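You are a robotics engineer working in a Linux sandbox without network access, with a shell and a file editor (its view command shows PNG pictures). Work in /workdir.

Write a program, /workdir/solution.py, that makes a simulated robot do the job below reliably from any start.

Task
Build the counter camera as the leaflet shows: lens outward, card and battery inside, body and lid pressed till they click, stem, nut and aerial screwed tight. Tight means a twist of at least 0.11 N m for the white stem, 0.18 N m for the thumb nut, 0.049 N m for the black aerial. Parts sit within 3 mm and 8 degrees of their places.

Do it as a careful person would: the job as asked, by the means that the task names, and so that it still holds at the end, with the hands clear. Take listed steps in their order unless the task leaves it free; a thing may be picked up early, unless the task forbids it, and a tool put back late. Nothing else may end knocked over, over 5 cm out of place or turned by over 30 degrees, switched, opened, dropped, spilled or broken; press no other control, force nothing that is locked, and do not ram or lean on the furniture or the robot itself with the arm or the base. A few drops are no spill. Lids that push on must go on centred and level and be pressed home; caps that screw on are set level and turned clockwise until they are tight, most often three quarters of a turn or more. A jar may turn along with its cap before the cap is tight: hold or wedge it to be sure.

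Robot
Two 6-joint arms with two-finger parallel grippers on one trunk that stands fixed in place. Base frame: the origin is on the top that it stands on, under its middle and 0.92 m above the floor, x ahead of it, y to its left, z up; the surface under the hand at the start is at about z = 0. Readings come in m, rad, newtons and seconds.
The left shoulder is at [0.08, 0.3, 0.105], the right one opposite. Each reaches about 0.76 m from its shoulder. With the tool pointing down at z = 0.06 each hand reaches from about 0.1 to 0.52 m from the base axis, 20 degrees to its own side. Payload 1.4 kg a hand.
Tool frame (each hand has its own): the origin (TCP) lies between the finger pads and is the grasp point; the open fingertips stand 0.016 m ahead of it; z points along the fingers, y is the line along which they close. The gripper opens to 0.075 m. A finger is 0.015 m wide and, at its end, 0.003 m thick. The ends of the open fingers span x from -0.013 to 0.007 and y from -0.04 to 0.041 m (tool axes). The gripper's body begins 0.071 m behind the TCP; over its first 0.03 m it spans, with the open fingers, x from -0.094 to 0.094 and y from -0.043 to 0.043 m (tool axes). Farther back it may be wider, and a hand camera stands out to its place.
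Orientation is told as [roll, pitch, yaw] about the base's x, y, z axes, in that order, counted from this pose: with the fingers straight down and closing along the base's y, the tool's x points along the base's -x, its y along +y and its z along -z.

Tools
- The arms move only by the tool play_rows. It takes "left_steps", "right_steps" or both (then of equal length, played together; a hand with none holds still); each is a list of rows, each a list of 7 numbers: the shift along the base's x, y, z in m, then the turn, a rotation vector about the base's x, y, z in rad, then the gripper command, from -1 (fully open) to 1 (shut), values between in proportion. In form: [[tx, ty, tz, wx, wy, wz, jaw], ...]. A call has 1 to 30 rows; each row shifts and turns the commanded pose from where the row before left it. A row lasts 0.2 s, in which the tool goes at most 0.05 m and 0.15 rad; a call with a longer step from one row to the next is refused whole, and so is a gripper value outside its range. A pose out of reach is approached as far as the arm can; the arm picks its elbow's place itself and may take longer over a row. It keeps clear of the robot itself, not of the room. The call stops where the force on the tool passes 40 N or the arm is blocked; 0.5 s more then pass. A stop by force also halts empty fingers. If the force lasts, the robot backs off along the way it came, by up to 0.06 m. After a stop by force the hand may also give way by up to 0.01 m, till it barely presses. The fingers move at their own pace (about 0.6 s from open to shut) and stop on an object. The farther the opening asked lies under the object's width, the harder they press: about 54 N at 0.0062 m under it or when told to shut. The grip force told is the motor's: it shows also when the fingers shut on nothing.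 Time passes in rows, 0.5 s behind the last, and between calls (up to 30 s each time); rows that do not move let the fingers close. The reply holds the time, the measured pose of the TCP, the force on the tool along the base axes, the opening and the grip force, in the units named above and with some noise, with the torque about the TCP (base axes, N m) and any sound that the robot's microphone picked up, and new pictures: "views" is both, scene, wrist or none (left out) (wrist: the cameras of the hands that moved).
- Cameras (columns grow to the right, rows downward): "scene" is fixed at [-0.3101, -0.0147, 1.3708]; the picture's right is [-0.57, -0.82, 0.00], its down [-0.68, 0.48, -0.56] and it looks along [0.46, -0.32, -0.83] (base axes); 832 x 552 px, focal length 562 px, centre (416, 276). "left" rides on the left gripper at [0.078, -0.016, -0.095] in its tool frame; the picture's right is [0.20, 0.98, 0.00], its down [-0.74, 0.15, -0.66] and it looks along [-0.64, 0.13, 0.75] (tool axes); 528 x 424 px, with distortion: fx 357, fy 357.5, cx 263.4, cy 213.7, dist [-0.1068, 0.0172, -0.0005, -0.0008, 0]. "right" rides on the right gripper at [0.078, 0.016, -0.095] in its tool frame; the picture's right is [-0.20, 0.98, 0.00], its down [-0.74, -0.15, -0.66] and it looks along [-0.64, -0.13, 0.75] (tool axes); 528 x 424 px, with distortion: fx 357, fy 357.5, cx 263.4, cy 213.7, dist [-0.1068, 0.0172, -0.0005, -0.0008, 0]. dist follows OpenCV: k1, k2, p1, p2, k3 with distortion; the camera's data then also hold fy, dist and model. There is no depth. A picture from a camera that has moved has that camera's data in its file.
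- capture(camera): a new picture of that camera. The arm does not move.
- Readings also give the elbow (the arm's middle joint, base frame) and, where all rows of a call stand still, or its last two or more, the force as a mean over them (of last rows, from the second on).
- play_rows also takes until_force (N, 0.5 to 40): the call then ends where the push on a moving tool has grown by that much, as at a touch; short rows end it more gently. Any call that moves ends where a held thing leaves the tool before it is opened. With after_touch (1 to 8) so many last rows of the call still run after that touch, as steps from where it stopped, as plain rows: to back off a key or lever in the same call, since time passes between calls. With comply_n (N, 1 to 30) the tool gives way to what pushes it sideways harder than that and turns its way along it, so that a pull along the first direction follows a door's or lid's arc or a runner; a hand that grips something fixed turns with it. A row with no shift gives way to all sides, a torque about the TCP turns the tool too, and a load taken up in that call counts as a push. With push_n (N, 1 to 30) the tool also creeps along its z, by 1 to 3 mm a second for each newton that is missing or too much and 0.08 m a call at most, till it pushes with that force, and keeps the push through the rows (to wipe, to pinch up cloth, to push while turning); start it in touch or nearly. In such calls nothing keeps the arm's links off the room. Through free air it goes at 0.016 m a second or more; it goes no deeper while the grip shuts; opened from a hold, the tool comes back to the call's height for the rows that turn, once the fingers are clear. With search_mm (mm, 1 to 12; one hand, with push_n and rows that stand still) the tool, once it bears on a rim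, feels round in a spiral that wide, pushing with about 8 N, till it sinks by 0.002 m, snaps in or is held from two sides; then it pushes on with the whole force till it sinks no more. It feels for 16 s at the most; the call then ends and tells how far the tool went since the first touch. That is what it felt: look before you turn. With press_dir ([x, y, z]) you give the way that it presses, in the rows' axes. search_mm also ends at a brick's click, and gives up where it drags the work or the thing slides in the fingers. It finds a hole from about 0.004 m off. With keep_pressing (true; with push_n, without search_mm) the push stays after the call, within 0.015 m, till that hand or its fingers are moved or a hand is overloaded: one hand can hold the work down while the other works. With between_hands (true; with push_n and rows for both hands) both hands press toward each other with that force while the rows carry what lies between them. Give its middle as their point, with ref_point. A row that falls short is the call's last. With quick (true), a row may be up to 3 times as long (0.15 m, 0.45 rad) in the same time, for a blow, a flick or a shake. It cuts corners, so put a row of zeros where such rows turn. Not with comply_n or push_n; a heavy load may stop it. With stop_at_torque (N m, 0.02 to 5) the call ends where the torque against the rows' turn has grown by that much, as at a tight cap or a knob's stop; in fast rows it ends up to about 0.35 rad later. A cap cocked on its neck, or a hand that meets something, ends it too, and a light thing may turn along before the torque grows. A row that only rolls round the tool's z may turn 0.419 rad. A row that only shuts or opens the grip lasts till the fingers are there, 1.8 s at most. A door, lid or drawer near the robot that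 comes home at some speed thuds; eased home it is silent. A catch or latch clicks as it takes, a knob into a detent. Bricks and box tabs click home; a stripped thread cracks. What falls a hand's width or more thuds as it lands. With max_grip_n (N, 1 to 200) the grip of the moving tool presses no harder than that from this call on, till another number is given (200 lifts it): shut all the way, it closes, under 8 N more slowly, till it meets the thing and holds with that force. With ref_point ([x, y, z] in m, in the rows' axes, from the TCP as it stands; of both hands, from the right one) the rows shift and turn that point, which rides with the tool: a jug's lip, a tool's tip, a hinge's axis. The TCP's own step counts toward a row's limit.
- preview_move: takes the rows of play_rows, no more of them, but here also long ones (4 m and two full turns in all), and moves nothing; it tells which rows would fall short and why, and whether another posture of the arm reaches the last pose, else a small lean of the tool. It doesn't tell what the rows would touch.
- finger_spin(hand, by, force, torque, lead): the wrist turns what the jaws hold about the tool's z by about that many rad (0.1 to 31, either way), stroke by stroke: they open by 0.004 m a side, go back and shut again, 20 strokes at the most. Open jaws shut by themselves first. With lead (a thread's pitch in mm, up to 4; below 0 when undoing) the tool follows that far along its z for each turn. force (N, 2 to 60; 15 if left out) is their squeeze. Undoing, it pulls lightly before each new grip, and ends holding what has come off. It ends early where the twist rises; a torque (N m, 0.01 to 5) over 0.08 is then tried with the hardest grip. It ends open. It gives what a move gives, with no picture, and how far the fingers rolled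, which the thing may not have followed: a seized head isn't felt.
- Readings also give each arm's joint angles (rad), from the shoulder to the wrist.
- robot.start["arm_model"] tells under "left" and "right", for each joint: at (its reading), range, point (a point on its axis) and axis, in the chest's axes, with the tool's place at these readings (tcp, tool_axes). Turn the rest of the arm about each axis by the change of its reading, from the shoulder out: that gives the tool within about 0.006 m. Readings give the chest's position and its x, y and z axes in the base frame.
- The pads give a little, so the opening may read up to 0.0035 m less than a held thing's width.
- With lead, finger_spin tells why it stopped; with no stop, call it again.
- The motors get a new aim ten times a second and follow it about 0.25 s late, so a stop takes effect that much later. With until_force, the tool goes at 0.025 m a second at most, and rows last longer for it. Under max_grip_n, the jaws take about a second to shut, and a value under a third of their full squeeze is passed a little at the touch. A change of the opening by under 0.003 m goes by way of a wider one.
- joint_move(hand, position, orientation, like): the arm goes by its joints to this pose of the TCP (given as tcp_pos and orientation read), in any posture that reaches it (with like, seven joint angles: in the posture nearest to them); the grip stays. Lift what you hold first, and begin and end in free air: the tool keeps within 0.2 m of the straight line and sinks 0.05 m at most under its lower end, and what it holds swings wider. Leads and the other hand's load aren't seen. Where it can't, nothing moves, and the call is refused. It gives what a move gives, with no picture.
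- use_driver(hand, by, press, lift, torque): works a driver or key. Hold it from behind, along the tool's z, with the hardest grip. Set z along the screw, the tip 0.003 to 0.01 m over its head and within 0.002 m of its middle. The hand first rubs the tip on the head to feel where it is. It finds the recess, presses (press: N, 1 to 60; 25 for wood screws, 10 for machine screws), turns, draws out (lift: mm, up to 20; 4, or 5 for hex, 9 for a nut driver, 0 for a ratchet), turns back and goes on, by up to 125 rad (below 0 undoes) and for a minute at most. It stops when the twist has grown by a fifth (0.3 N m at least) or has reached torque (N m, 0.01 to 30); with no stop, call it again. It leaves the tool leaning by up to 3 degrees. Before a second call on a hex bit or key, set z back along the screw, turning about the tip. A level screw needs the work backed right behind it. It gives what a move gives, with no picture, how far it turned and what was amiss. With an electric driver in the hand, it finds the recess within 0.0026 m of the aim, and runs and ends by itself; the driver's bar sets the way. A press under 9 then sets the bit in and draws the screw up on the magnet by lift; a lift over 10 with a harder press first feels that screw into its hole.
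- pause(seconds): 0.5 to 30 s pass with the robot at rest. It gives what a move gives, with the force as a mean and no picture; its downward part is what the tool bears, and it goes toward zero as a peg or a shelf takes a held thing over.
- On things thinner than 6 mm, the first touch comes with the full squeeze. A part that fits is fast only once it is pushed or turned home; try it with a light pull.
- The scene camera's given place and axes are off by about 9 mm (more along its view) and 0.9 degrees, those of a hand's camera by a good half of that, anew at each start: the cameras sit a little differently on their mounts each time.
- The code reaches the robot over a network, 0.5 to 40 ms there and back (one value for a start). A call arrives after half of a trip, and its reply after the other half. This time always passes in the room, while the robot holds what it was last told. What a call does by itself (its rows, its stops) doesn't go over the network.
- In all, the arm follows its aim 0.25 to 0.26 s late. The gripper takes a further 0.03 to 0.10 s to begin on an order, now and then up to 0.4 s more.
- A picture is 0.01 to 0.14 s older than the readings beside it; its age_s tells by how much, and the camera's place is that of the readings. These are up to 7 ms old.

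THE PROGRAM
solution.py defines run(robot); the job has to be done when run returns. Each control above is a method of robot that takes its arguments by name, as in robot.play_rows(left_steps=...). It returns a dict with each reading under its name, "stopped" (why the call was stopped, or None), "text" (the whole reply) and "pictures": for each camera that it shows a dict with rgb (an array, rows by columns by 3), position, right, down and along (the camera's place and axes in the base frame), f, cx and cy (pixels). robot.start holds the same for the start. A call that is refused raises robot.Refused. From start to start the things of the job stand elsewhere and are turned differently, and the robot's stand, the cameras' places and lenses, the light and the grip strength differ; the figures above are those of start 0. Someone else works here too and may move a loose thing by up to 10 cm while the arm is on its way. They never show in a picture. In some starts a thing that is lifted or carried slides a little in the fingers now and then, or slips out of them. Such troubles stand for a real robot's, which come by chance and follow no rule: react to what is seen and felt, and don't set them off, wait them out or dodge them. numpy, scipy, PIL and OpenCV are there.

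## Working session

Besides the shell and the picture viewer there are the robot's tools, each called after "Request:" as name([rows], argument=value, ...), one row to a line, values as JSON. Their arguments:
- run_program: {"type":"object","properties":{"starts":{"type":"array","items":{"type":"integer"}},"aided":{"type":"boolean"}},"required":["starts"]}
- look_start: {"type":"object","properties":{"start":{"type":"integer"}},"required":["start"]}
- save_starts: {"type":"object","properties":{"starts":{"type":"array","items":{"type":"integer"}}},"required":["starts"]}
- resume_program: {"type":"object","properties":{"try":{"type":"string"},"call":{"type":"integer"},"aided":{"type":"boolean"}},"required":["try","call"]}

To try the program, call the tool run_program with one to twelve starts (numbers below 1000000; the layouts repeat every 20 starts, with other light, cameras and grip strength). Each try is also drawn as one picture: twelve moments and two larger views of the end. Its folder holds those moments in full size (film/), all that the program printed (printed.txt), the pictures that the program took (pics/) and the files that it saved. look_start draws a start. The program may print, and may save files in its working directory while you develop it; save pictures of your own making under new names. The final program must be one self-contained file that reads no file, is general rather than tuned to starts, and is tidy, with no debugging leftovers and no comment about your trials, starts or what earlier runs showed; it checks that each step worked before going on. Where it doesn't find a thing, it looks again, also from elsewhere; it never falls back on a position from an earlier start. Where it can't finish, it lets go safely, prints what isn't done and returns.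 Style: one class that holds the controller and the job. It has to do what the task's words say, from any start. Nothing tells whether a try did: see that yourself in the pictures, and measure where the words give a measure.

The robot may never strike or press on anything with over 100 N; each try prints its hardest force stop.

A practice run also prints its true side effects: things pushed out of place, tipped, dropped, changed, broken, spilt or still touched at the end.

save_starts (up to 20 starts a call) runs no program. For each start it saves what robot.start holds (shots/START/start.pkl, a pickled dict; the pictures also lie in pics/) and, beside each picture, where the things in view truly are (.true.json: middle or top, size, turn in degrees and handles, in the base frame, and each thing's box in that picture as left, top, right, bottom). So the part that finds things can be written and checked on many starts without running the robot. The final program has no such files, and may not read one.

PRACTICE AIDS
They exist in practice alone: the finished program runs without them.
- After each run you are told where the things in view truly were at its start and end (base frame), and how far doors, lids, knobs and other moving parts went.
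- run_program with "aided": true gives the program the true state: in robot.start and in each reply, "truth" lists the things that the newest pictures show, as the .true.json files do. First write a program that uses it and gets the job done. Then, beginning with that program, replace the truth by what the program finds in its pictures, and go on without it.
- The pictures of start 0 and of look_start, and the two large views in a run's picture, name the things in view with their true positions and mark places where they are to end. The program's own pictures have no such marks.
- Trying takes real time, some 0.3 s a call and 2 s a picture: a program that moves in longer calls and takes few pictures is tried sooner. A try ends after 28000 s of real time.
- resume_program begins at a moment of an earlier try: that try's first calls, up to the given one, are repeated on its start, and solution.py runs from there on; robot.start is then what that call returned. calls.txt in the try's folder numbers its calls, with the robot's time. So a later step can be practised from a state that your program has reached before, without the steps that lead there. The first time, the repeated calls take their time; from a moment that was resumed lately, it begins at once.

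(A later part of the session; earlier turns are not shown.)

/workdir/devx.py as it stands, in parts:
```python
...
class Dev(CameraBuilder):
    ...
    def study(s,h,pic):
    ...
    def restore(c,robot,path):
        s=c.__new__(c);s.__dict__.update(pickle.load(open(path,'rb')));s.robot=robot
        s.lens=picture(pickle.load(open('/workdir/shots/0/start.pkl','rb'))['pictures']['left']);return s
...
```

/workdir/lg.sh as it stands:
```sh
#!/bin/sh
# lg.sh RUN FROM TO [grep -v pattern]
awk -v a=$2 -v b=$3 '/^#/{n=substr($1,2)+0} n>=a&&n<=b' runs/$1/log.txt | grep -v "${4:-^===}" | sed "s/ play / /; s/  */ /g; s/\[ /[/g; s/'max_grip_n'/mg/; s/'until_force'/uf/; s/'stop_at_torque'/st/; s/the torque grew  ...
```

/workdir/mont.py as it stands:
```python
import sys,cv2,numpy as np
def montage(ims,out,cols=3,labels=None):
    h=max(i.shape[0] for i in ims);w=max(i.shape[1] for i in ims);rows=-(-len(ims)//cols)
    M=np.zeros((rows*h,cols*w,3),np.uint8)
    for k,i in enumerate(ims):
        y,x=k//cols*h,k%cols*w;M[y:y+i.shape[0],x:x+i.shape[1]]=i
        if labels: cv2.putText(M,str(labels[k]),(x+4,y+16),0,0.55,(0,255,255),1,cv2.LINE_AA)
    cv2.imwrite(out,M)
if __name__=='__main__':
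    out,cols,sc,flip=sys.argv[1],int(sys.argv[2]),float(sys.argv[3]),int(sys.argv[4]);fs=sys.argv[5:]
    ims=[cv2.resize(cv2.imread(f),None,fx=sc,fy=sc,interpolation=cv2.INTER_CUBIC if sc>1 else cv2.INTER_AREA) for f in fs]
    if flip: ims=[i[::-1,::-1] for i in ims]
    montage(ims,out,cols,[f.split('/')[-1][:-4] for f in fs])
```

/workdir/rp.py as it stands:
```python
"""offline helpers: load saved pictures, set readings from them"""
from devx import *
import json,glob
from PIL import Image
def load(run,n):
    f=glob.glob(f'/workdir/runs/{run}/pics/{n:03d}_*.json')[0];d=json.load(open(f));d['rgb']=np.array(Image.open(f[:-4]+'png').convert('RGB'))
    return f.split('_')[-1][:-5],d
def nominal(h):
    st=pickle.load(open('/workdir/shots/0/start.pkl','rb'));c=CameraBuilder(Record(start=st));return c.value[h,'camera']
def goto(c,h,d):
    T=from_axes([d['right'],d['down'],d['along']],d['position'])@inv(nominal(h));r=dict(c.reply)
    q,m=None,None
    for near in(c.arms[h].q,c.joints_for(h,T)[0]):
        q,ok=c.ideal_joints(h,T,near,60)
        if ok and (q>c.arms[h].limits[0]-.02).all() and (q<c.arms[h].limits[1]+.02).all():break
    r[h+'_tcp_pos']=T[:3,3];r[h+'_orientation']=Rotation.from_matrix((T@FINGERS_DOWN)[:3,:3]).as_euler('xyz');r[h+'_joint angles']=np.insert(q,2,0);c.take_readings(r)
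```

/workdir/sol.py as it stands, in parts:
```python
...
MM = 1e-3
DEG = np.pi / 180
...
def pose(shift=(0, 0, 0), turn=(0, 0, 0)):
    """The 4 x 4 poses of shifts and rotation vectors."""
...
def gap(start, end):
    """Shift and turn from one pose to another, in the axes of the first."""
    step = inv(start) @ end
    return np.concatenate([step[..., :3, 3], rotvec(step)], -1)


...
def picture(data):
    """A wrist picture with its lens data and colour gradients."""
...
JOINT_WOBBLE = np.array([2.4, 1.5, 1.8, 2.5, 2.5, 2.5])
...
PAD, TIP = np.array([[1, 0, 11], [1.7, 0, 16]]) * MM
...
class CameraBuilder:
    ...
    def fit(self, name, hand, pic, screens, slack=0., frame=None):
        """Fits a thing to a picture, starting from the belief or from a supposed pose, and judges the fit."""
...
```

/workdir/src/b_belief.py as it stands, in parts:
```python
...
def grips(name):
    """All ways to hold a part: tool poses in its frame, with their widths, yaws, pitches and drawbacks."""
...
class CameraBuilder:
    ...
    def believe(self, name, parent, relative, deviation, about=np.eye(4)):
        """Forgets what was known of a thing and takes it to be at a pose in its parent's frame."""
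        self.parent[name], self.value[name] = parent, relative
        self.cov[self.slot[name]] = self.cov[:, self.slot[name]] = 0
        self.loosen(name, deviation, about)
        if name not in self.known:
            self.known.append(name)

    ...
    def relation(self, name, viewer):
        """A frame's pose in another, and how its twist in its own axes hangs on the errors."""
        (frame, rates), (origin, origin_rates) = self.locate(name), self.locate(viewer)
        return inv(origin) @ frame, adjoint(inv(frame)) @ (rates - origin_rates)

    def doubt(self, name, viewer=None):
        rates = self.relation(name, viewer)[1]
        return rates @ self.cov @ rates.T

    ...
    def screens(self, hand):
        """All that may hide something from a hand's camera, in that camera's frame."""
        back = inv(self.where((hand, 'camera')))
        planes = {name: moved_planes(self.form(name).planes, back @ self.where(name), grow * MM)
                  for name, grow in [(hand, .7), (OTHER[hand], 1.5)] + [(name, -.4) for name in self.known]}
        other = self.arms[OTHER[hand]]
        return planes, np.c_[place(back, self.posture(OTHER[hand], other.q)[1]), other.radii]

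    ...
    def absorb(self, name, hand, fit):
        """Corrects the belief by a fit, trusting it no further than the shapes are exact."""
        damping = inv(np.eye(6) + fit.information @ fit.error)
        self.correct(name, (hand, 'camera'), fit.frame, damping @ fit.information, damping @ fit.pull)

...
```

View /workdir/v/m.png

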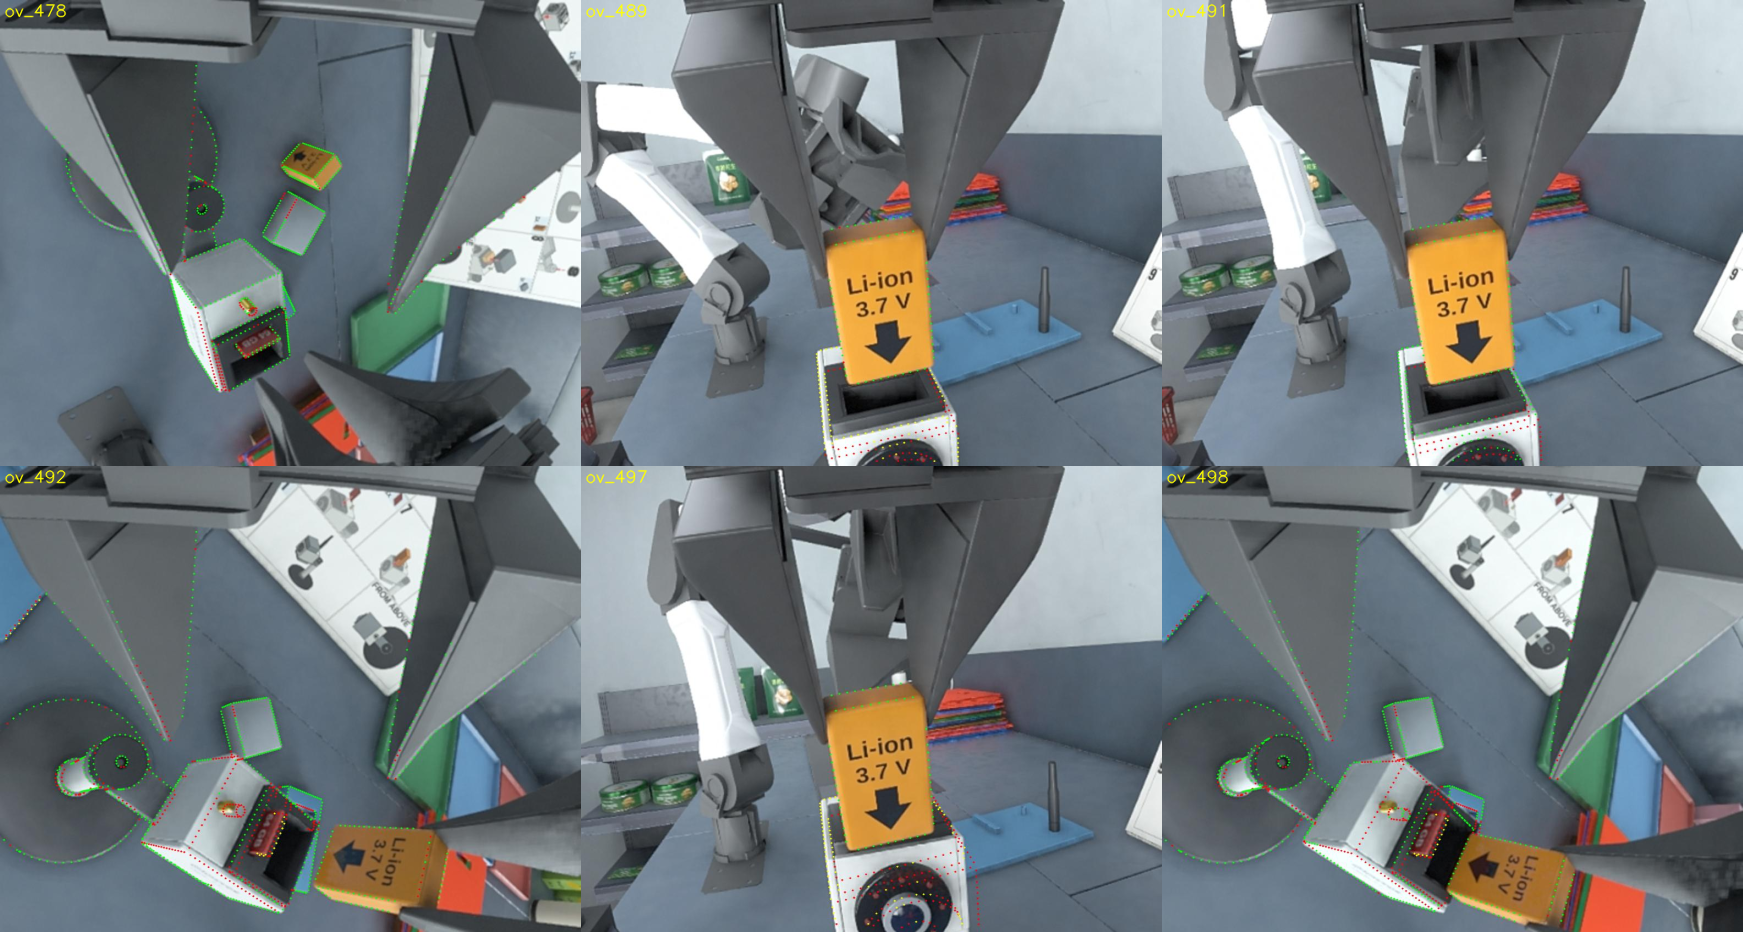

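```bash
cd /workdir && grep "FEEL\|DONE\|PICK\|PRINT\|REARM\|HEARD" runs/019_start28/log.txt | sed -n '12,50p' | cut -c1-130; ls runs/019_start28/ov_6[5-9]*.jpg runs/019_start28/ov_7[0-3]*.jpg | sed 's/.*ov_//' | tr '\n' ' '; python3 - <<'E'
import re,glob,collections,numpy as np
Q=collections.defaultdict(list)
for r in ['019_start29','019_start32','019_start35','019_start30','019_start31']:
    for l in open(f'runs/{r}/log.txt').readlines()[:1500]:
        if ' look ' in l:
            for k,c,q,s,f in re.findall(r'(\w+):(\d+)/(\d+)/(\d+)([w!]*)',l):
                if int(c)>25:Q[k].append((int(q),int(s),'!' in f))
for k,v in Q.items():
    v=np.array(v);print(k,len(v),np.percentile(v[:,0],[1,5,10,25,50,75]),np.percentile(v[:,1],[50,90,99]),v[:,2].mean().round(2))
E
```

```text
HEARD 430 ['snap'] 1
DONE body [191 -73 140] y-3 t1 | true [192, -58, 139] -3.0 0 rise 0.4 foot -160 stem-foot 33 arm-stem 124 nut-stem -61
PICK 435 right card yaw 90 pitch 20
FEEL 460 card [ 0.2  0.4 22.2 -2.8  1.5 -2.4] False 3 -> [ 1.8 -0.5 20.4]
FEEL 470 card [-0.6 -0.4 24.9 -3.4 -1.8 -7.5] True 1 -> [ 0.3 -0.6 16.5]
DONE card [191 -67 166] y-3 t1 | true [192, -53, 166] -3.0 0 rise -0.6 foot -160 stem-foot 33 arm-stem 124 nut-stem -61
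PICK 478 right battery yaw 90 pitch 30
FEEL 508 battery [  0.9   4.6  57.9  28.8 -14.1   0.7] False 3 -> [ 2.8  8.6 56.9]
FEEL 530 battery [  0.5   5.8  57.6  27.6 -14.7  10. ] False 3 -> [ 1.1  7.6 59.4]
FEEL 552 battery [  1.8   3.8  57.   25.2 -14.3   3.7] False 3 -> [ 3.3  5.6 57.8]
FEEL 574 battery [  2.2   5.9  57.5  23.3 -19.1   2.5] False 3 -> [ 4.3  8.2 57.7]
FEEL 596 battery [  2.5   4.5  56.8  21.3 -25.2   3.8] False 3 -> [ 4.1  4.9 56.5]
FEEL 618 battery [  3.2   5.9  56.8  23.3 -20.3  13.1] False 3 -> [ 3.8  8.1 56.3]
FEEL 638 battery [  1.    3.3  51.3  13.6 -12.    2.4] False 3 -> [ 3.8  2.7 48.7]
PRINT Setback: the battery did not go into its seat
FEEL 661 battery [-1.1 -2.5 46.3 -3.4  4.9 -2.8] True 2 -> [ 1.8 -1.  35.4]
DONE battery [191 -88 154] y-3 t1 | true [192, -74, 154] -3.0 0 rise -1.0 foot -160 stem-foot 33 arm-stem 125 nut-stem -60
PICK 670 right lid yaw 90 pitch 20
HEARD 691 ['pop'] 0
FEEL 699 lid [ 0.6 -0.9  8.7 -1.  -1.6 -1.7] True 1 -> [ 0.5 -1.1  1.8]
FEEL 715 lid [-0.5  0.1  8.4 -1.1 -1.4  5.2] True 1 -> [-0.3  0.2  3.4]
HEARD 728 ['snap'] 1
REARM 736 lid 0.005
HEARD 745 ['pop'] 0
HEARD 762 ['snap'] 1
REARM 766 lid 0.006
HEARD 775 ['pop'] 0
HEARD 787 ['snap'] 1
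PRINT Setback: a latch did not take
REARM 809 lid 0.005
HEARD 818 ['pop'] 0
HEARD 835 ['snap'] 1
REARM 839 lid 0.006
HEARD 849 ['pop'] 0
HEARD 867 ['snap'] 1
PRINT Setback: a latch did not take
REARM 884 lid 0.005
HEARD 893 ['pop'] 0
HEARD 896 ['snap'] 1
651.jpg 652.jpg 656.jpg 657.jpg 665.jpg 666.jpg 669.jpg 670.jpg 672.jpg 675.jpg 682.jpg 684.jpg 685.jpg 688.jpg 689.jpg 694.jpg 695.jpg 701.jpg 702.jpg 704.jpg 705.jpg 708.jpg 709.jpg 714.jpg 715.jpg 718.jpg 719.jpg 722.jpg 723.jpg 726.jpg 738.jpg left 595 [77.  85.7 87.4 89.  92.  94. ] [0.   0.   1.06] 0.0
stem 918 [71.17 76.   79.   83.   88.   93.  ] [0. 2. 9.] 0.0
body 874 [69.73 74.   76.   79.   83.   88.  ] [ 1.  4. 13.] 0.0
leaf 654 [50.53 68.   72.   81.   96.   98.  ] [ 3.   14.   30.41] 0.03
lid 389 [62.52 67.4  71.8  80.   86.   95.  ] [ 1.    6.   15.12] 0.01
nut 824 [47.23 58.15 63.   70.   79.   87.  ] [ 1.    5.   14.77] 0.06
aeri 586 [75.   80.25 85.5  90.   93.   97.  ] [ 0.   3.  12.3] 0.0
bloc 444 [69.43 73.   74.   82.   90.   94.  ] [ 0.    3.   11.57] 0.0
foot 842 [59. 65. 68. 74. 81. 89.] [ 1.    5.   14.59] 0.01
batt 525 [14. 76. 82. 88. 93. 97.] [ 0.    5.   19.76] 0.04
righ 637 [80.36 83.   85.   87.   90.   93.  ] [0. 0. 1.] 0.0
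arm 948 [59.   65.35 70.   76.   82.   87.  ] [ 1.  6. 16.] 0.01
card 196 [59.8 68.  72.  77.  82.  88. ] [ 0.   2.  11.4] 0.02
boar 594 [48.93 53.   56.   63.   68.   77.75] [ 2.    9.   18.07] 0.07
```

```bash
cd /workdir && W=200 ./lg.sh 019_start28 682 765 | cut -c1-170; cd runs/019_start28 && python3 ../../mont.py ../../v/m.png 3 0.55 0 ov_689.jpg ov_695.jpg ov_702.jpg ov_719.jpg ov_723.jpg ov_738.jpg
```

```text
#682 look r body:164/88/0 lid:62/93/2 batt:17/100/0 foot:21/94/1
#683 l n16 [171.7 10.4 204.5] F[0 -0 0] M0.04 w74.8 g0 
#684 look r body:164/88/0 lid:64/88/0 batt:17/100/0 foot:22/94/0
#685 look l left:106/92/0 body:182/77/0 arm:55/80/3w lid:54/80/12 foot:43/93/0 batt:14/53/12! nut:43/68/1 card:19/48/15!
#686 r n7 [194.1 -73 198.5] F[-0 0 -0] M0.01 w55.5 g32 
#687 r n1 [193.5 -71.2 197.3] F[-0 -0 0] M0.01 w55.5 g32 
#688 look r body:178/50/57! lid:62/90/0 arm:18/57/3! boar:68/82/1 foot:30/90/5
#689 look l left:106/93/0 body:159/82/32w arm:51/81/1 lid:49/87/3 foot:43/90/0 nut:43/75/0
#690 r n5 [192.4 -73.9 193.9] F[-1 2 8] M-0.08 w55.5 g32 
#691 r n1 [193.4 -77 193.3] F[-1 0 9] M0.00 w55.5 g32 heard: pop
HEARD 691 ['pop'] 0
#692 r n1 [193.6 -81 191.8] F[-2 -1 7] M-0.04 w55.5 g32 
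#693 r n1 [195.2 -80.6 191.1] F[-1 -2 9] M-0.01 w55.5 g32 
#694 look r body:181/69/14w lid:62/88/0 arm:15/80/4 boar:79/85/6w foot:29/92/3
SLID 695 lid [-0.3 1.5 -6.9 -25.6 12.8 -7.9]
#695 look l left:106/93/0 body:171/73/15 arm:65/79/5 lid:66/88/2w foot:42/85/2 nut:43/80/3
#696 r n2 [198.2 -82.1 182.9] F[1 1 1] M-0.01 w55.5 g32 
#697 r n1 [195 -86.7 189 ] F[-1 0 -1] M-0.03 w55.5 g32 
#698 r n1 [194.4 -86.3 189.3] F[0 -1 -1] M0.01 w55.5 g32 
#699 r n1 [194.4 -85.7 190.3] F[-0 -0 -1] M-0.04 w55.5 g32 
#700 r n4 [194.2 -85.8 183.4] F[1 0 0] M0.03 w55.5 g32 
FEEL 699 lid [0.6 -0.9 8.7 -1 -1.6 -1.7] True 1 -> [0.5 -1.1 1.8]
SLID 701 lid [-0.3 -2.3 7.1 11 2.4 26.7]
#701 look r body:138/84/14 lid:66/90/2w arm:18/100/0 boar:98/84/8 foot:36/83/2
#702 look l left:106/90/0 body:156/84/5 arm:65/79/3 lid:55/87/8 foot:43/87/0 nut:43/76/1
#703 r n1 [193.6 -88 186.8] F[0 -1 -1] M0.05 w55.5 g32 
#704 look r body:159/89/8 lid:66/86/0 arm:18/100/0 boar:89/84/0 foot:35/89/1
#705 look l left:106/92/0 body:168/81/2 arm:51/85/6 lid:55/90/6 foot:42/87/0 nut:43/72/1
#706 r n2 [193.7 -83.5 187.7] F[-0 -2 -2] M-0.01 w55.5 g32 
#707 r n1 [194.1 -81.8 187.5] F[0 -0 -1] M0.04 w55.5 g32 
#708 look r body:175/86/4 lid:62/85/0 arm:18/88/0 boar:97/85/1 foot:30/90/0
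#709 look l left:106/90/0 body:167/78/0 arm:65/79/1 lid:55/89/6 foot:43/86/0 nut:43/77/0
#710 r n1 [194.1 -80.5 186.7] F[-0 0 1] M-0.03 w55.5 g32 
#711 r n1 [193.4 -80.3 183.1] F[1 0 1] M-0.03 w55.5 g32 
#712 r n1 [192.9 -79.7 183.4] F[-1 -0 -0] M-0.02 w55.5 g32 
#713 r n1 [193.2 -80.5 183.8] F[0 1 0] M0.03 w55.5 g33 
#714 look r body:166/85/2 lid:62/85/0 arm:18/88/0 boar:108/86/2 foot:31/88/0
#715 look l left:106/93/0 body:144/85/0 arm:60/80/1 lid:54/89/3 foot:42/87/0 nut:43/76/0
#716 r n4 [193.4 -80.6 178.8] F[-0 0 1] M0.01 w55.5 g33 
FEEL 715 lid [-0.5 0.1 8.4 -1.1 -1.4 5.2] True 1 -> [-0.3 0.2 3.4]
#717 r n1 [193.3 -80.6 179 ] F[0 1 -1] M0.06 w55.5 g32 {uf: 12} 
#718 look r body:145/87/3 lid:62/85/0 arm:18/88/0 boar:102/83/0 foot:35/89/0
#719 look l left:106/94/0 body:137/87/0 arm:62/82/0 lid:54/87/3 foot:43/83/0 nut:43/74/0
#720 r n1 [193.4 -81.2 179.1] F[0 -1 -1] M0.03 w62.5 g0 
#721 r n4 [193.8 -82 212.4] F[1 0 -0] M0.00 w62.5 g0 
#722 look r righ:102/90/0 body:100/82/2 lid:81/97/1 foot:19/91/0
#723 look l left:106/91/0 body:122/85/0 arm:58/76/1 lid:85/96/2 foot:43/90/0 nut:43/72/0
#724 r n7 [191.7 -84.2 211.2] F[0 1 1] M-0.01 w62.5 g0 
#725 r n1 [191.6 -84.1 211.2] F[-1 -0 -1] M0.05 w0.0 g4 
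#726 look r body:130/80/0 lid:82/89/11 nut:10/56/0!
#727 r n2 [192.5 -83.9 199 ] F[1 1 1] M0.02 w0.0 g4 
#728 r n1 [191.9 -84.4 196.4] F[1 0 1] M0.03 w0.0 g3 heard: snap
HEARD 728 ['snap'] 1
#729 r n3 [192.1 -84.6 196.1] F[-0 1 3] M0.00 w0.0 g3 
#730 r n2 [192.1 -84.5 195.2] F[-1 -2 6] M0.01 w0.0 g3 
#731 r n2 [192.2 -84.5 194.8] F[-1 -1 11] M0.00 w0.0 g3 
#732 r n2 [192.4 -84.7 194.2] F[-1 -2 14] M-0.02 w0.0 g3 
#733 r n2 [192.3 -84.3 192.3] F[-2 -2 16] M-0.06 w0.0 g3 
#734 r n1 [192 -83.9 191.7] F[-1 -3 18] M0.03 w0.0 g4 
#735 r n7 [192.3 -84.2 196 ] F[-1 -2 0] M0.01 w0.0 g3 
#736 r n4 [191.5 -85.6 226.9] F[0 -2 -3] M0.02 w0.0 g4 
REARM 736 lid 0.005
#737 r n7 [191.3 -81.7 212.2] F[-1 0 1] M0.00 w71.6 g0 
#738 look r righ:102/92/0 body:51/88/1 lid:81/97/1
#739 r n1 [192.6 -82.5 211.9] F[1 0 1] M-0.04 w71.6 g0 
#740 r n4 [192.4 -83.4 180.5] F[1 -0 1] M0.03 w71.6 g0 {uf: 15} 
#741 look r righ:100/83/0 body:153/79/6 lid:81/94/2 boar:133/74/3
#742 r n1 [192.5 -82.2 180 ] F[-1 0 -0] M-0.01 w71.6 g0 
#743 r n1 [192.8 -82 180.1] F[-1 0 -1] M-0.11 w55.6 g33 {mg: 40} 
#744 r n1 [192.8 -82 180.1] F[-1 0 -0] M-0.10 w55.6 g32 {mg: 40} 
#745 r n3 [193.5 -79.9 190.4] F[0 -0 -2] M-0.03 w55.6 g32 heard: pop
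HEARD 745 ['pop'] 0
#746 r n2 [192.6 -82.8 184.4] F[-1 -1 0] M0.07 w55.6 g32 
#747 r n2 [193.7 -82.4 179.7] F[0 0 4] M0.01 w55.6 g32 
#748 r n2 [194.2 -82.7 179.3] F[-1 -0 6] M0.01 w55.6 g32 
#749 r n2 [194.6 -82.9 178.7] F[-1 -1 8] M-0.02 w55.6 g32 
#750 r n4 [194.1 -82.3 180.3] F[1 2 1] M0.00 w55.6 g33 
#751 r n1 [194.3 -82.6 180.5] F[-0 -0 1] M0.04 w65.6 g0 
#752 r n4 [193.8 -83.5 211.6] F[1 -1 -1] M0.05 w65.6 g0 
#753 r n8 [191.9 -85.8 210.7] F[-2 -1 -2] M-0.03 w65.6 g0 
#754 r n1 [191.6 -85.4 210.6] F[0 -1 0] M0.02 w0.0 g42 
#755 look r body:131/77/5 lid:83/85/8
#756 r n2 [191.7 -85.8 198.4] F[-1 -1 -2] M-0.01 w0.0 g42 
#757 r n1 [191.3 -83.5 196.2] F[1 1 3] M0.07 w0.0 g41 
#758 r n1 [191.2 -83.5 196 ] F[0 -1 3] M0.00 w0.0 g42 
#759 r n3 [191.7 -84.1 195.7] F[-0 0 1] M0.01 w0.0 g41 
#760 r n2 [191.7 -84.1 195.1] F[-1 -1 7] M0.01 w0.0 g42 
#761 r n2 [192.1 -84.5 194.6] F[-0 -0 12] M-0.01 w0.0 g42 
#762 r n2 [191.1 -84.3 193.1] F[-1 -3 12] M0.04 w0.0 g41 heard: snap
HEARD 762 ['snap'] 1
#763 r n2 [191.7 -84.2 191.5] F[-1 -1 15] M-0.01 w0.0 g42 
#764 r n1 [191.8 -84.2 190.5] F[-1 -1 16] M-0.02 w0.0 g42 
#765 r n7 [191.9 -84.4 195 ] F[-0 -1 0] M0.00 w0.0 g42 
```

View /workdir/v/m.png

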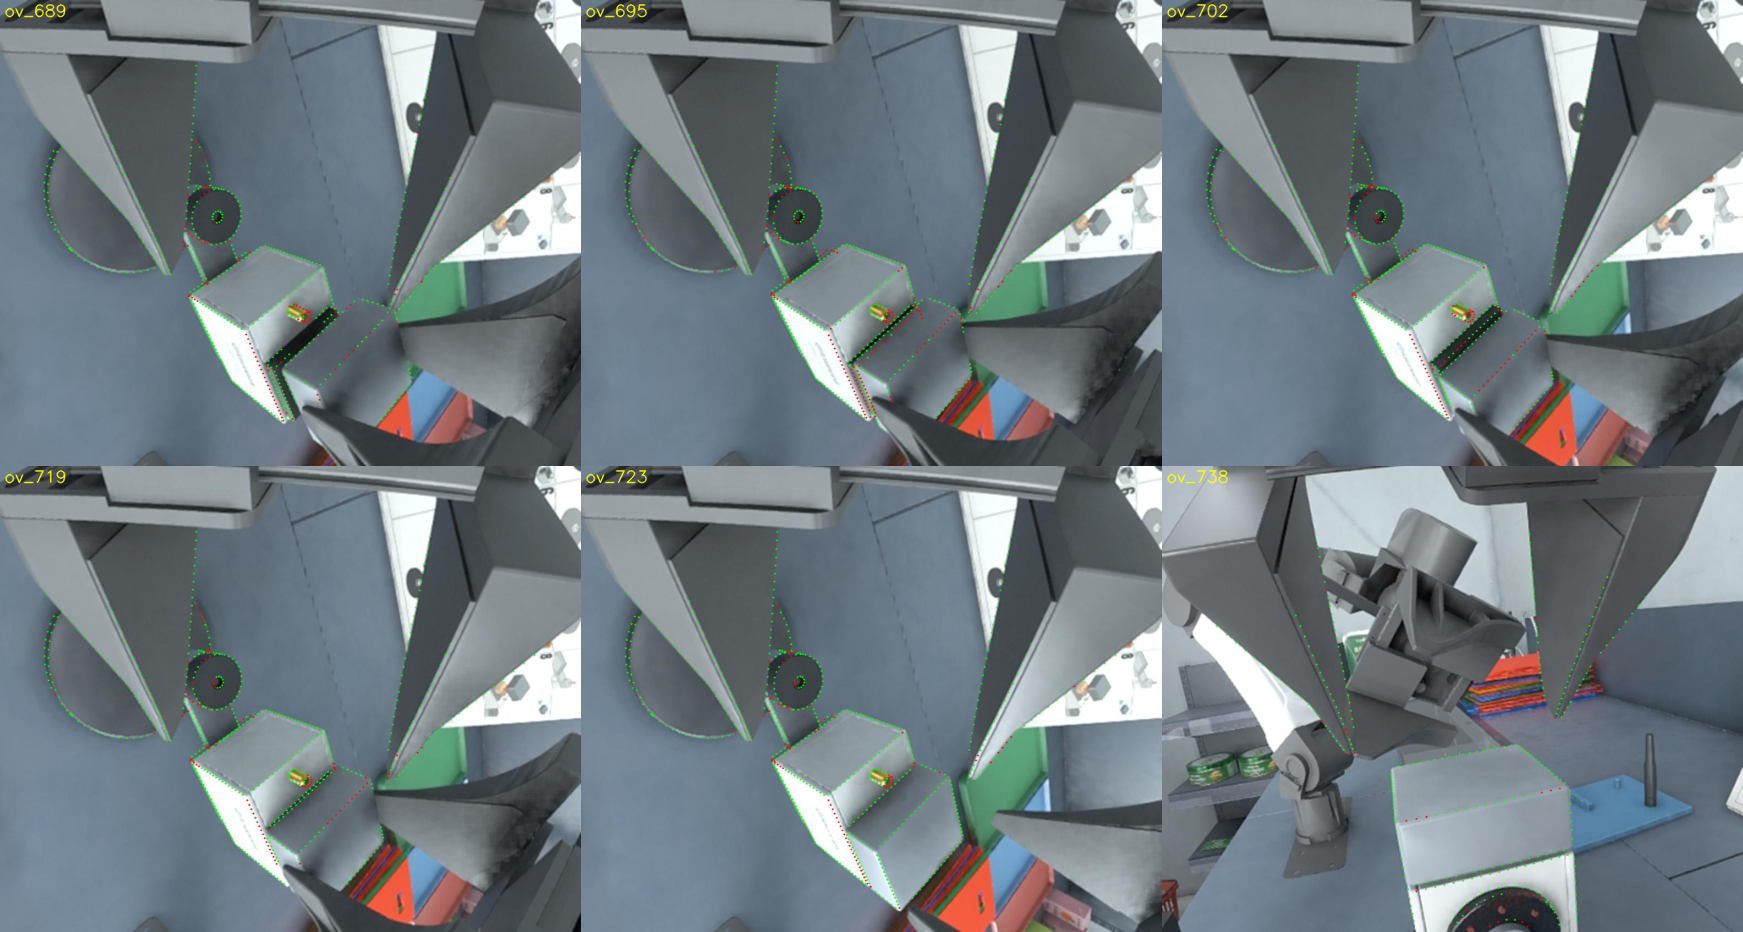

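```bash
cd /workdir && df -h . | tail -1; du -sh runs; cat >> rp.py <<'E'
def files(run):
    caps=[int(l.split()[0]) for l in open(f'/workdir/runs/{run}/calls.txt') if 'capture' in l]
    fs=sorted((f for f in glob.glob(f'/workdir/runs/{run}/pics/*.json') if not f.split('/')[-1].startswith('000')),key=lambda f:int(f.split('/')[-1].split('_')[0]))
    return dict(zip(caps,fs[-len(caps):] if len(fs)>len(caps) else fs))
def load(run,n):
    f=files(run)[n];d=json.load(open(f));d['rgb']=np.array(Image.open(f[:-4]+'png').convert('RGB'))
    return f.split('_')[-1][:-5],d
def overlay(pic,fits,scale=2):
    im=cv2.resize(pic.rgb[...,::-1],None,fx=scale,fy=scale,interpolation=cv2.INTER_CUBIC);im=cv2.LUT(im,(255*(np.arange(256)/255.)**.75).astype(np.uint8))
    for v in fits:
        for (a,b),hit in zip(v.seen.pixels*scale+.5,v.hits):cv2.circle(im,(int(a*8),int(b*8)),9,(0,255,0) if hit else (0,0,255),-1,cv2.LINE_AA,3)
    return im[::-1,::-1].copy()
E
cat > t6.py <<'E'
from rp import *
from mont import montage
run='019_start28';c=Dev.restore(None,f'runs/{run}/snap_battery.pkl');c.pics=False
import devx;devx.say=print
print(len(files(run)))
for n in(480,483):
    h,d=load(run,n);c.reply['right_width']=.0503;goto(c,h,d);c.study(h,picture(d))
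g=grips('battery');k=np.flatnonzero((abs(g.yaws-90*DEG)<.01)&(abs(g.pitches-30*DEG)<.01))[0]
c.believe('battery','right',inv(g.tools[k]),(3,1,3,20,50,50),g.tools[k]@pose(PAD));c.arms['right'].holds='battery';c.reply['right_width']=.0336
h,d=load(run,489);goto(c,h,d);pic=picture(d);sc=c.screens(h);print(c.arms[h].q.round(2))
print('doubt',np.sqrt(c.doubt('body',(h,'camera')).diagonal())*1e3)
f=c.fit('battery',h,pic,sc);c.absorb('battery',h,f);sc=c.screens(h);ims=[]
exp,rates=c.relation('body',(h,'camera'));w=slice(c.slot[h,'joints'].stop-6,c.slot[h,'joints'].stop)
for s in(0,1,2,3,5,8):
    extra=rates[:,w]@np.diag((s*JOINT_WOBBLE*MM)**2)@rates[:,w].T
    f=c.fit('body',h,pic,sc,extra);print(s,f.quality,f.count,f.surprise,gap(exp,f.frame)*1e3);ims.append(overlay(pic,[f],3)[900:,450:1250])
montage(ims,'v/m.png',2)
E
OMP_NUM_THREADS=1 python3 t6.py
```

```text
/dev/vda        252G  4.9G   77G   6% /
2.6G	runs
296
#478   look r righ:100/92/0 body:24/95/7 arm:71/69/3w boar:295/69/3 batt:65/98/12 foot:113/76/3 stem:52/96/2 nut:33/84/6w aeri:82/91/16
#478   look r righ:100/91/0 body:13/76/6 lid:29/100/3 arm:45/84/2 boar:281/60/17 batt:65/95/2 foot:98/73/4 stem:62/88/3 nut:16/81/1 aeri:81/85/9
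[ 0.8 -0.3  1.6  1.4  1.2 -0.7]
doubt [ 1.2  1.1  0.9  8.4 11.5  6.7]
0 0.8184039087947884 122.79999999999998 27.008186848122254 [ -0.8   0.1   2.6 -25.8 -27.3 -18.9]
1 0.8265472312703585 122.79999999999998 26.492400980090434 [ -0.8  -0.    2.8 -25.9 -27.7 -20.1]
2 0.8265472312703585 122.79999999999998 24.971723705099258 [ -0.8  -0.2   3.  -26.6 -28.2 -21.7]
3 0.8346905537459285 122.79999999999998 22.638320734713442 [ -0.8  -0.3   3.  -26.8 -28.5 -22.3]
5 0.8367346938775511 122.5 19.32539715295941 [ -0.8  -0.4   3.1 -27.6 -27.9 -23.7]
8 0.9469936708860758 126.4 38.0020836822434 [ -0.9  -0.8   2.9 -61.4 -26.5 -22.2]
```

View /workdir/v/m.png

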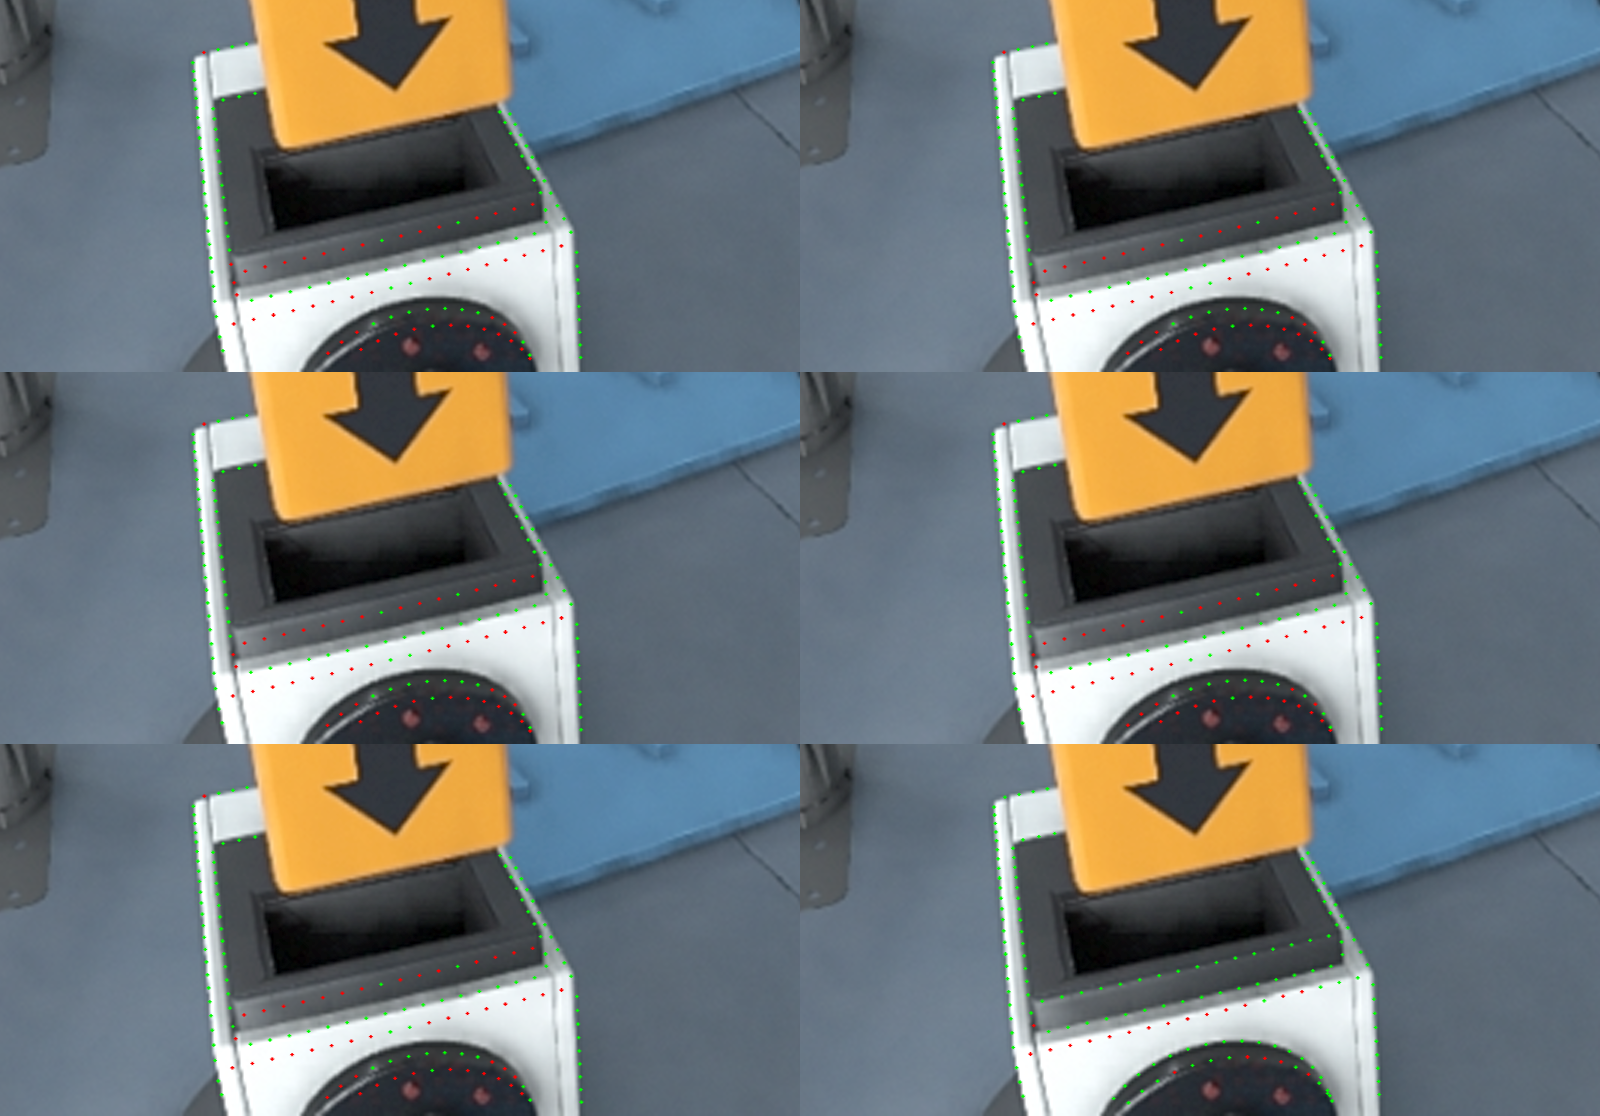

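```bash
cd /workdir && grep -H "left the tool\|^MOVED" runs/01[0-9]*/log.txt | sed 's/runs.//; s/.log.txt//' | cut -c1-170; W=260 ./lg.sh 019_start34 230 238; W=200 ./lg.sh 019_start29 748 762;  W=200 ./lg.sh 019_start32 262 275
```

```text
015_start27:#352 t536 play l n18 [321.   45.2 134. ] F[ 2. -2.  1.] M-0.07 w11.5 g0 {'stop_at_torque': 0.27} STOP 4 (left): the held thing left the tool; cm
019_start29:MOVED 163 arm [0.26, 0.227, 0.023] 126.0 [0.257, 0.236, 0.024] 135.0 7
019_start32:#272 t483 play l n12 [350.8  12.5 184.5] F[-1.  1. -1.] M-0.03 w0.0 g39  STOP 9 (left): the held thing left the tool; cm
019_start34:MOVED 231 arm [0.244, 0.233, 0.016] 128.0 [0.179, 0.23, 0.007] 127.0 0
#230 l n7 [338.8 75.6 142.3] F[-2 2 -2] M-0.03 w31.5 g0 
DONE stem [342 76 72] y6 | true [344, 77, 73] -93.0 0 rise -0.0 foot -92 stem-foot -1
bearing -160
PICK 230 left arm yaw 105 pitch 20
MOVED 231 arm [0.244, 0.233, 0.016] 128.0 [0.179, 0.23, 0.007] 127.0 0
#231 l n15 [203.7 204.7 54.6] F[1 0 -0] M0.02 w42.0 g0 
#232 join l n0 [204.4 204.5 53.4] F[-1 1 0] M0.00 w42.0 g0 
#233 look l left:91/95/0 arm:92/26/3! foot:33/83/3 lid:46/86/0 bloc:37/89/1 card:13/81/6w
ADOPT 233 arm [174 227 7] y127 | true [179, 230, 7] 127.0 0 merit 0.88
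PRINT Setback: the arm was not where it had been seen
#234 l n8 [189.1 266.7 102 ] F[0 0 -1] M-0.01 w74.8 g0 
#235 look l left:103/95/0 boar:172/64/27! foot:44/80/1 bloc:98/89/9 lid:81/96/1 arm:147/85/0
PICK 235 left arm yaw 120 pitch 20
#236 l n6 [162.8 218.7 58.7] F[1 2 1] M0.01 w74.8 g0 left hand out of reach, approached as far as the arm can: row 4 (row 4: the arm would meet the robot's body; short by 0.02 m and 0.105 rad)
PRINT Setback: the left arm found no free way
PICK 236 left arm yaw 120 pitch 20
#237 l n4 [162.8 218.7 58.7] F[1 0 -0] M0.01 w74.8 g0 left hand out of reach, approached as far as the arm can: row 1 (row 1: the arm would meet the robot's body; short by 0.01 m and 0.052 rad)
PRINT Setback: the left arm found no free way
PICK 237 left arm yaw 120 pitch 20
#238 l n4 [162.8 218.7 58.6] F[-0 -0 0] M0.00 w74.8 g0 left hand out of reach, approached as far as the arm can: row 1 (row 1: the arm would meet the robot's body; short by 0.01 m and 0.052 rad)
PRINT Setback: the left arm found no free way
PICK 238 left arm yaw 120 pitch 20
#748 r n16 [327.3 -361.7 230.1] F[0 -0 0] M0.01 w22.7 g0 
#749 join r n0 [327.5 -362.4 229.9] F[0 1 0] M-0.07 w22.7 g0 
#750 l n15 [224 9.4 211.1] F[-1 2 -3] M0.02 w75.0 g0 
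#751 l n1 [223.7 8.7 211.5] F[0 0 -0] M0.01 w0.0 g0 
#752 look l body:46/72/2 lid:76/92/1 aeri:80/86/2 nut:12/91/21 bloc:34/84/0
#753 l n2 [222.9 6.3 197.8] F[2 -3 3] M0.01 w0.0 g0 
#754 l n1 [220.7 5.2 197.4] F[1 -0 1] M-0.01 w0.0 g0 
#755 l n1 [221.8 3 196.9] F[0 -1 3] M0.00 w0.0 g0 
#756 l n2 [222.7 3.8 195.9] F[1 -1 4] M0.00 w0.0 g0 heard: snap
HEARD 756 ['snap'] 2
#757 l n3 [223.6 3.6 196.5] F[1 -0 1] M0.00 w0.0 g1 
#758 l n4 [223.5 5 227.1] F[-1 1 -2] M0.00 w0.0 g0 heard: snap
HEARD 758 ['snap'] 3
DONE aerial [188 -14 210] y115 | true [196, -15, 209] -55.0 0 rise 0.8 foot 30 stem-foot 110 arm-stem -26 nut-stem 175 aerial-body -169
BEARINGS [114.1 114.5 113.7 115.1 114.9 115.6]
FINAL foot 30 stem-foot 110 arm-stem -26 nut-stem 175 aerial-body -169
PRINT The camera is built.
#759 l n14 [326.3 372 239.7] F[1 0 0] M0.02 w0.0 g0 
#262 l n14 [343.6 173 42.9] F[0 -0 -0] M-0.03 w41.7 g0 
#263 join l n0 [344.4 172.8 42.8] F[-1 -1 0] M0.02 w41.7 g0 
#264 look l left:102/97/0 boar:92/66/19w arm:70/95/4 body:75/75/0 foot:78/61/4 leaf:31/77/2 stem:34/88/1 nut:34/80/1 lid:49/69/7 bloc:52/73/0 batt:38/77/18
ADOPT 264 battery [198 -116 34] y-86 | true [185, -161, 29] -10.0 0 merit 0.76
#265 l n1 [343.8 172.2 41.4] F[-2 -0 -1] M0.06 w41.7 g0 
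#266 l n3 [345.4 172.1 19.3] F[2 -1 0] M0.04 w41.7 g0 {uf: 15} 
#267 look l left:102/95/0 boar:102/65/6 arm:88/90/4 body:47/72/1 foot:80/48/2! leaf:29/86/1 stem:34/47/1! nut:16/65/1! lid:26/51/4! bloc:45/71/1 batt:15/86/0w
#268 l n1 [344.4 173.1 16.9] F[-2 0 -0] M-0.02 w41.7 g0 
#269 l n1 [344.9 173.1 16.7] F[3 -2 2] M0.02 w24.7 g41 {mg: 40} 
#270 l n4 [343.3 173.7 47 ] F[-0 -1 -1] M0.00 w24.7 g41 
#271 l n1 [342.5 174 52.8] F[-3 1 -2] M0.01 w24.7 g40 
#272 l n12 [350.8 12.5 184.5] F[-1 1 -1] M-0.03 w0.0 g39 STOP 9 (left): the held thing left the tool; cm
PRINT Setback: the arm slipped out of the fingers
#273 l n8 [287.9 157.2 163.6] F[0 -1 1] M-0.03 w75.1 g0 
#274 join l n0 [286.6 158 163.2] F[0 -0 -0] M0.01 w75.1 g0 
#275 look l left:100/78/0 boar:88/77/18 body:218/76/3 foot:98/68/14 bloc:84/98/17 stem:99/85/4 aeri:82/95/6 batt:41/28/11w! arm:125/38/19w!
ADOPT 275 arm [377 106 7] y169 | true [384, 112, 12] 172.0 5 merit 0.69
```

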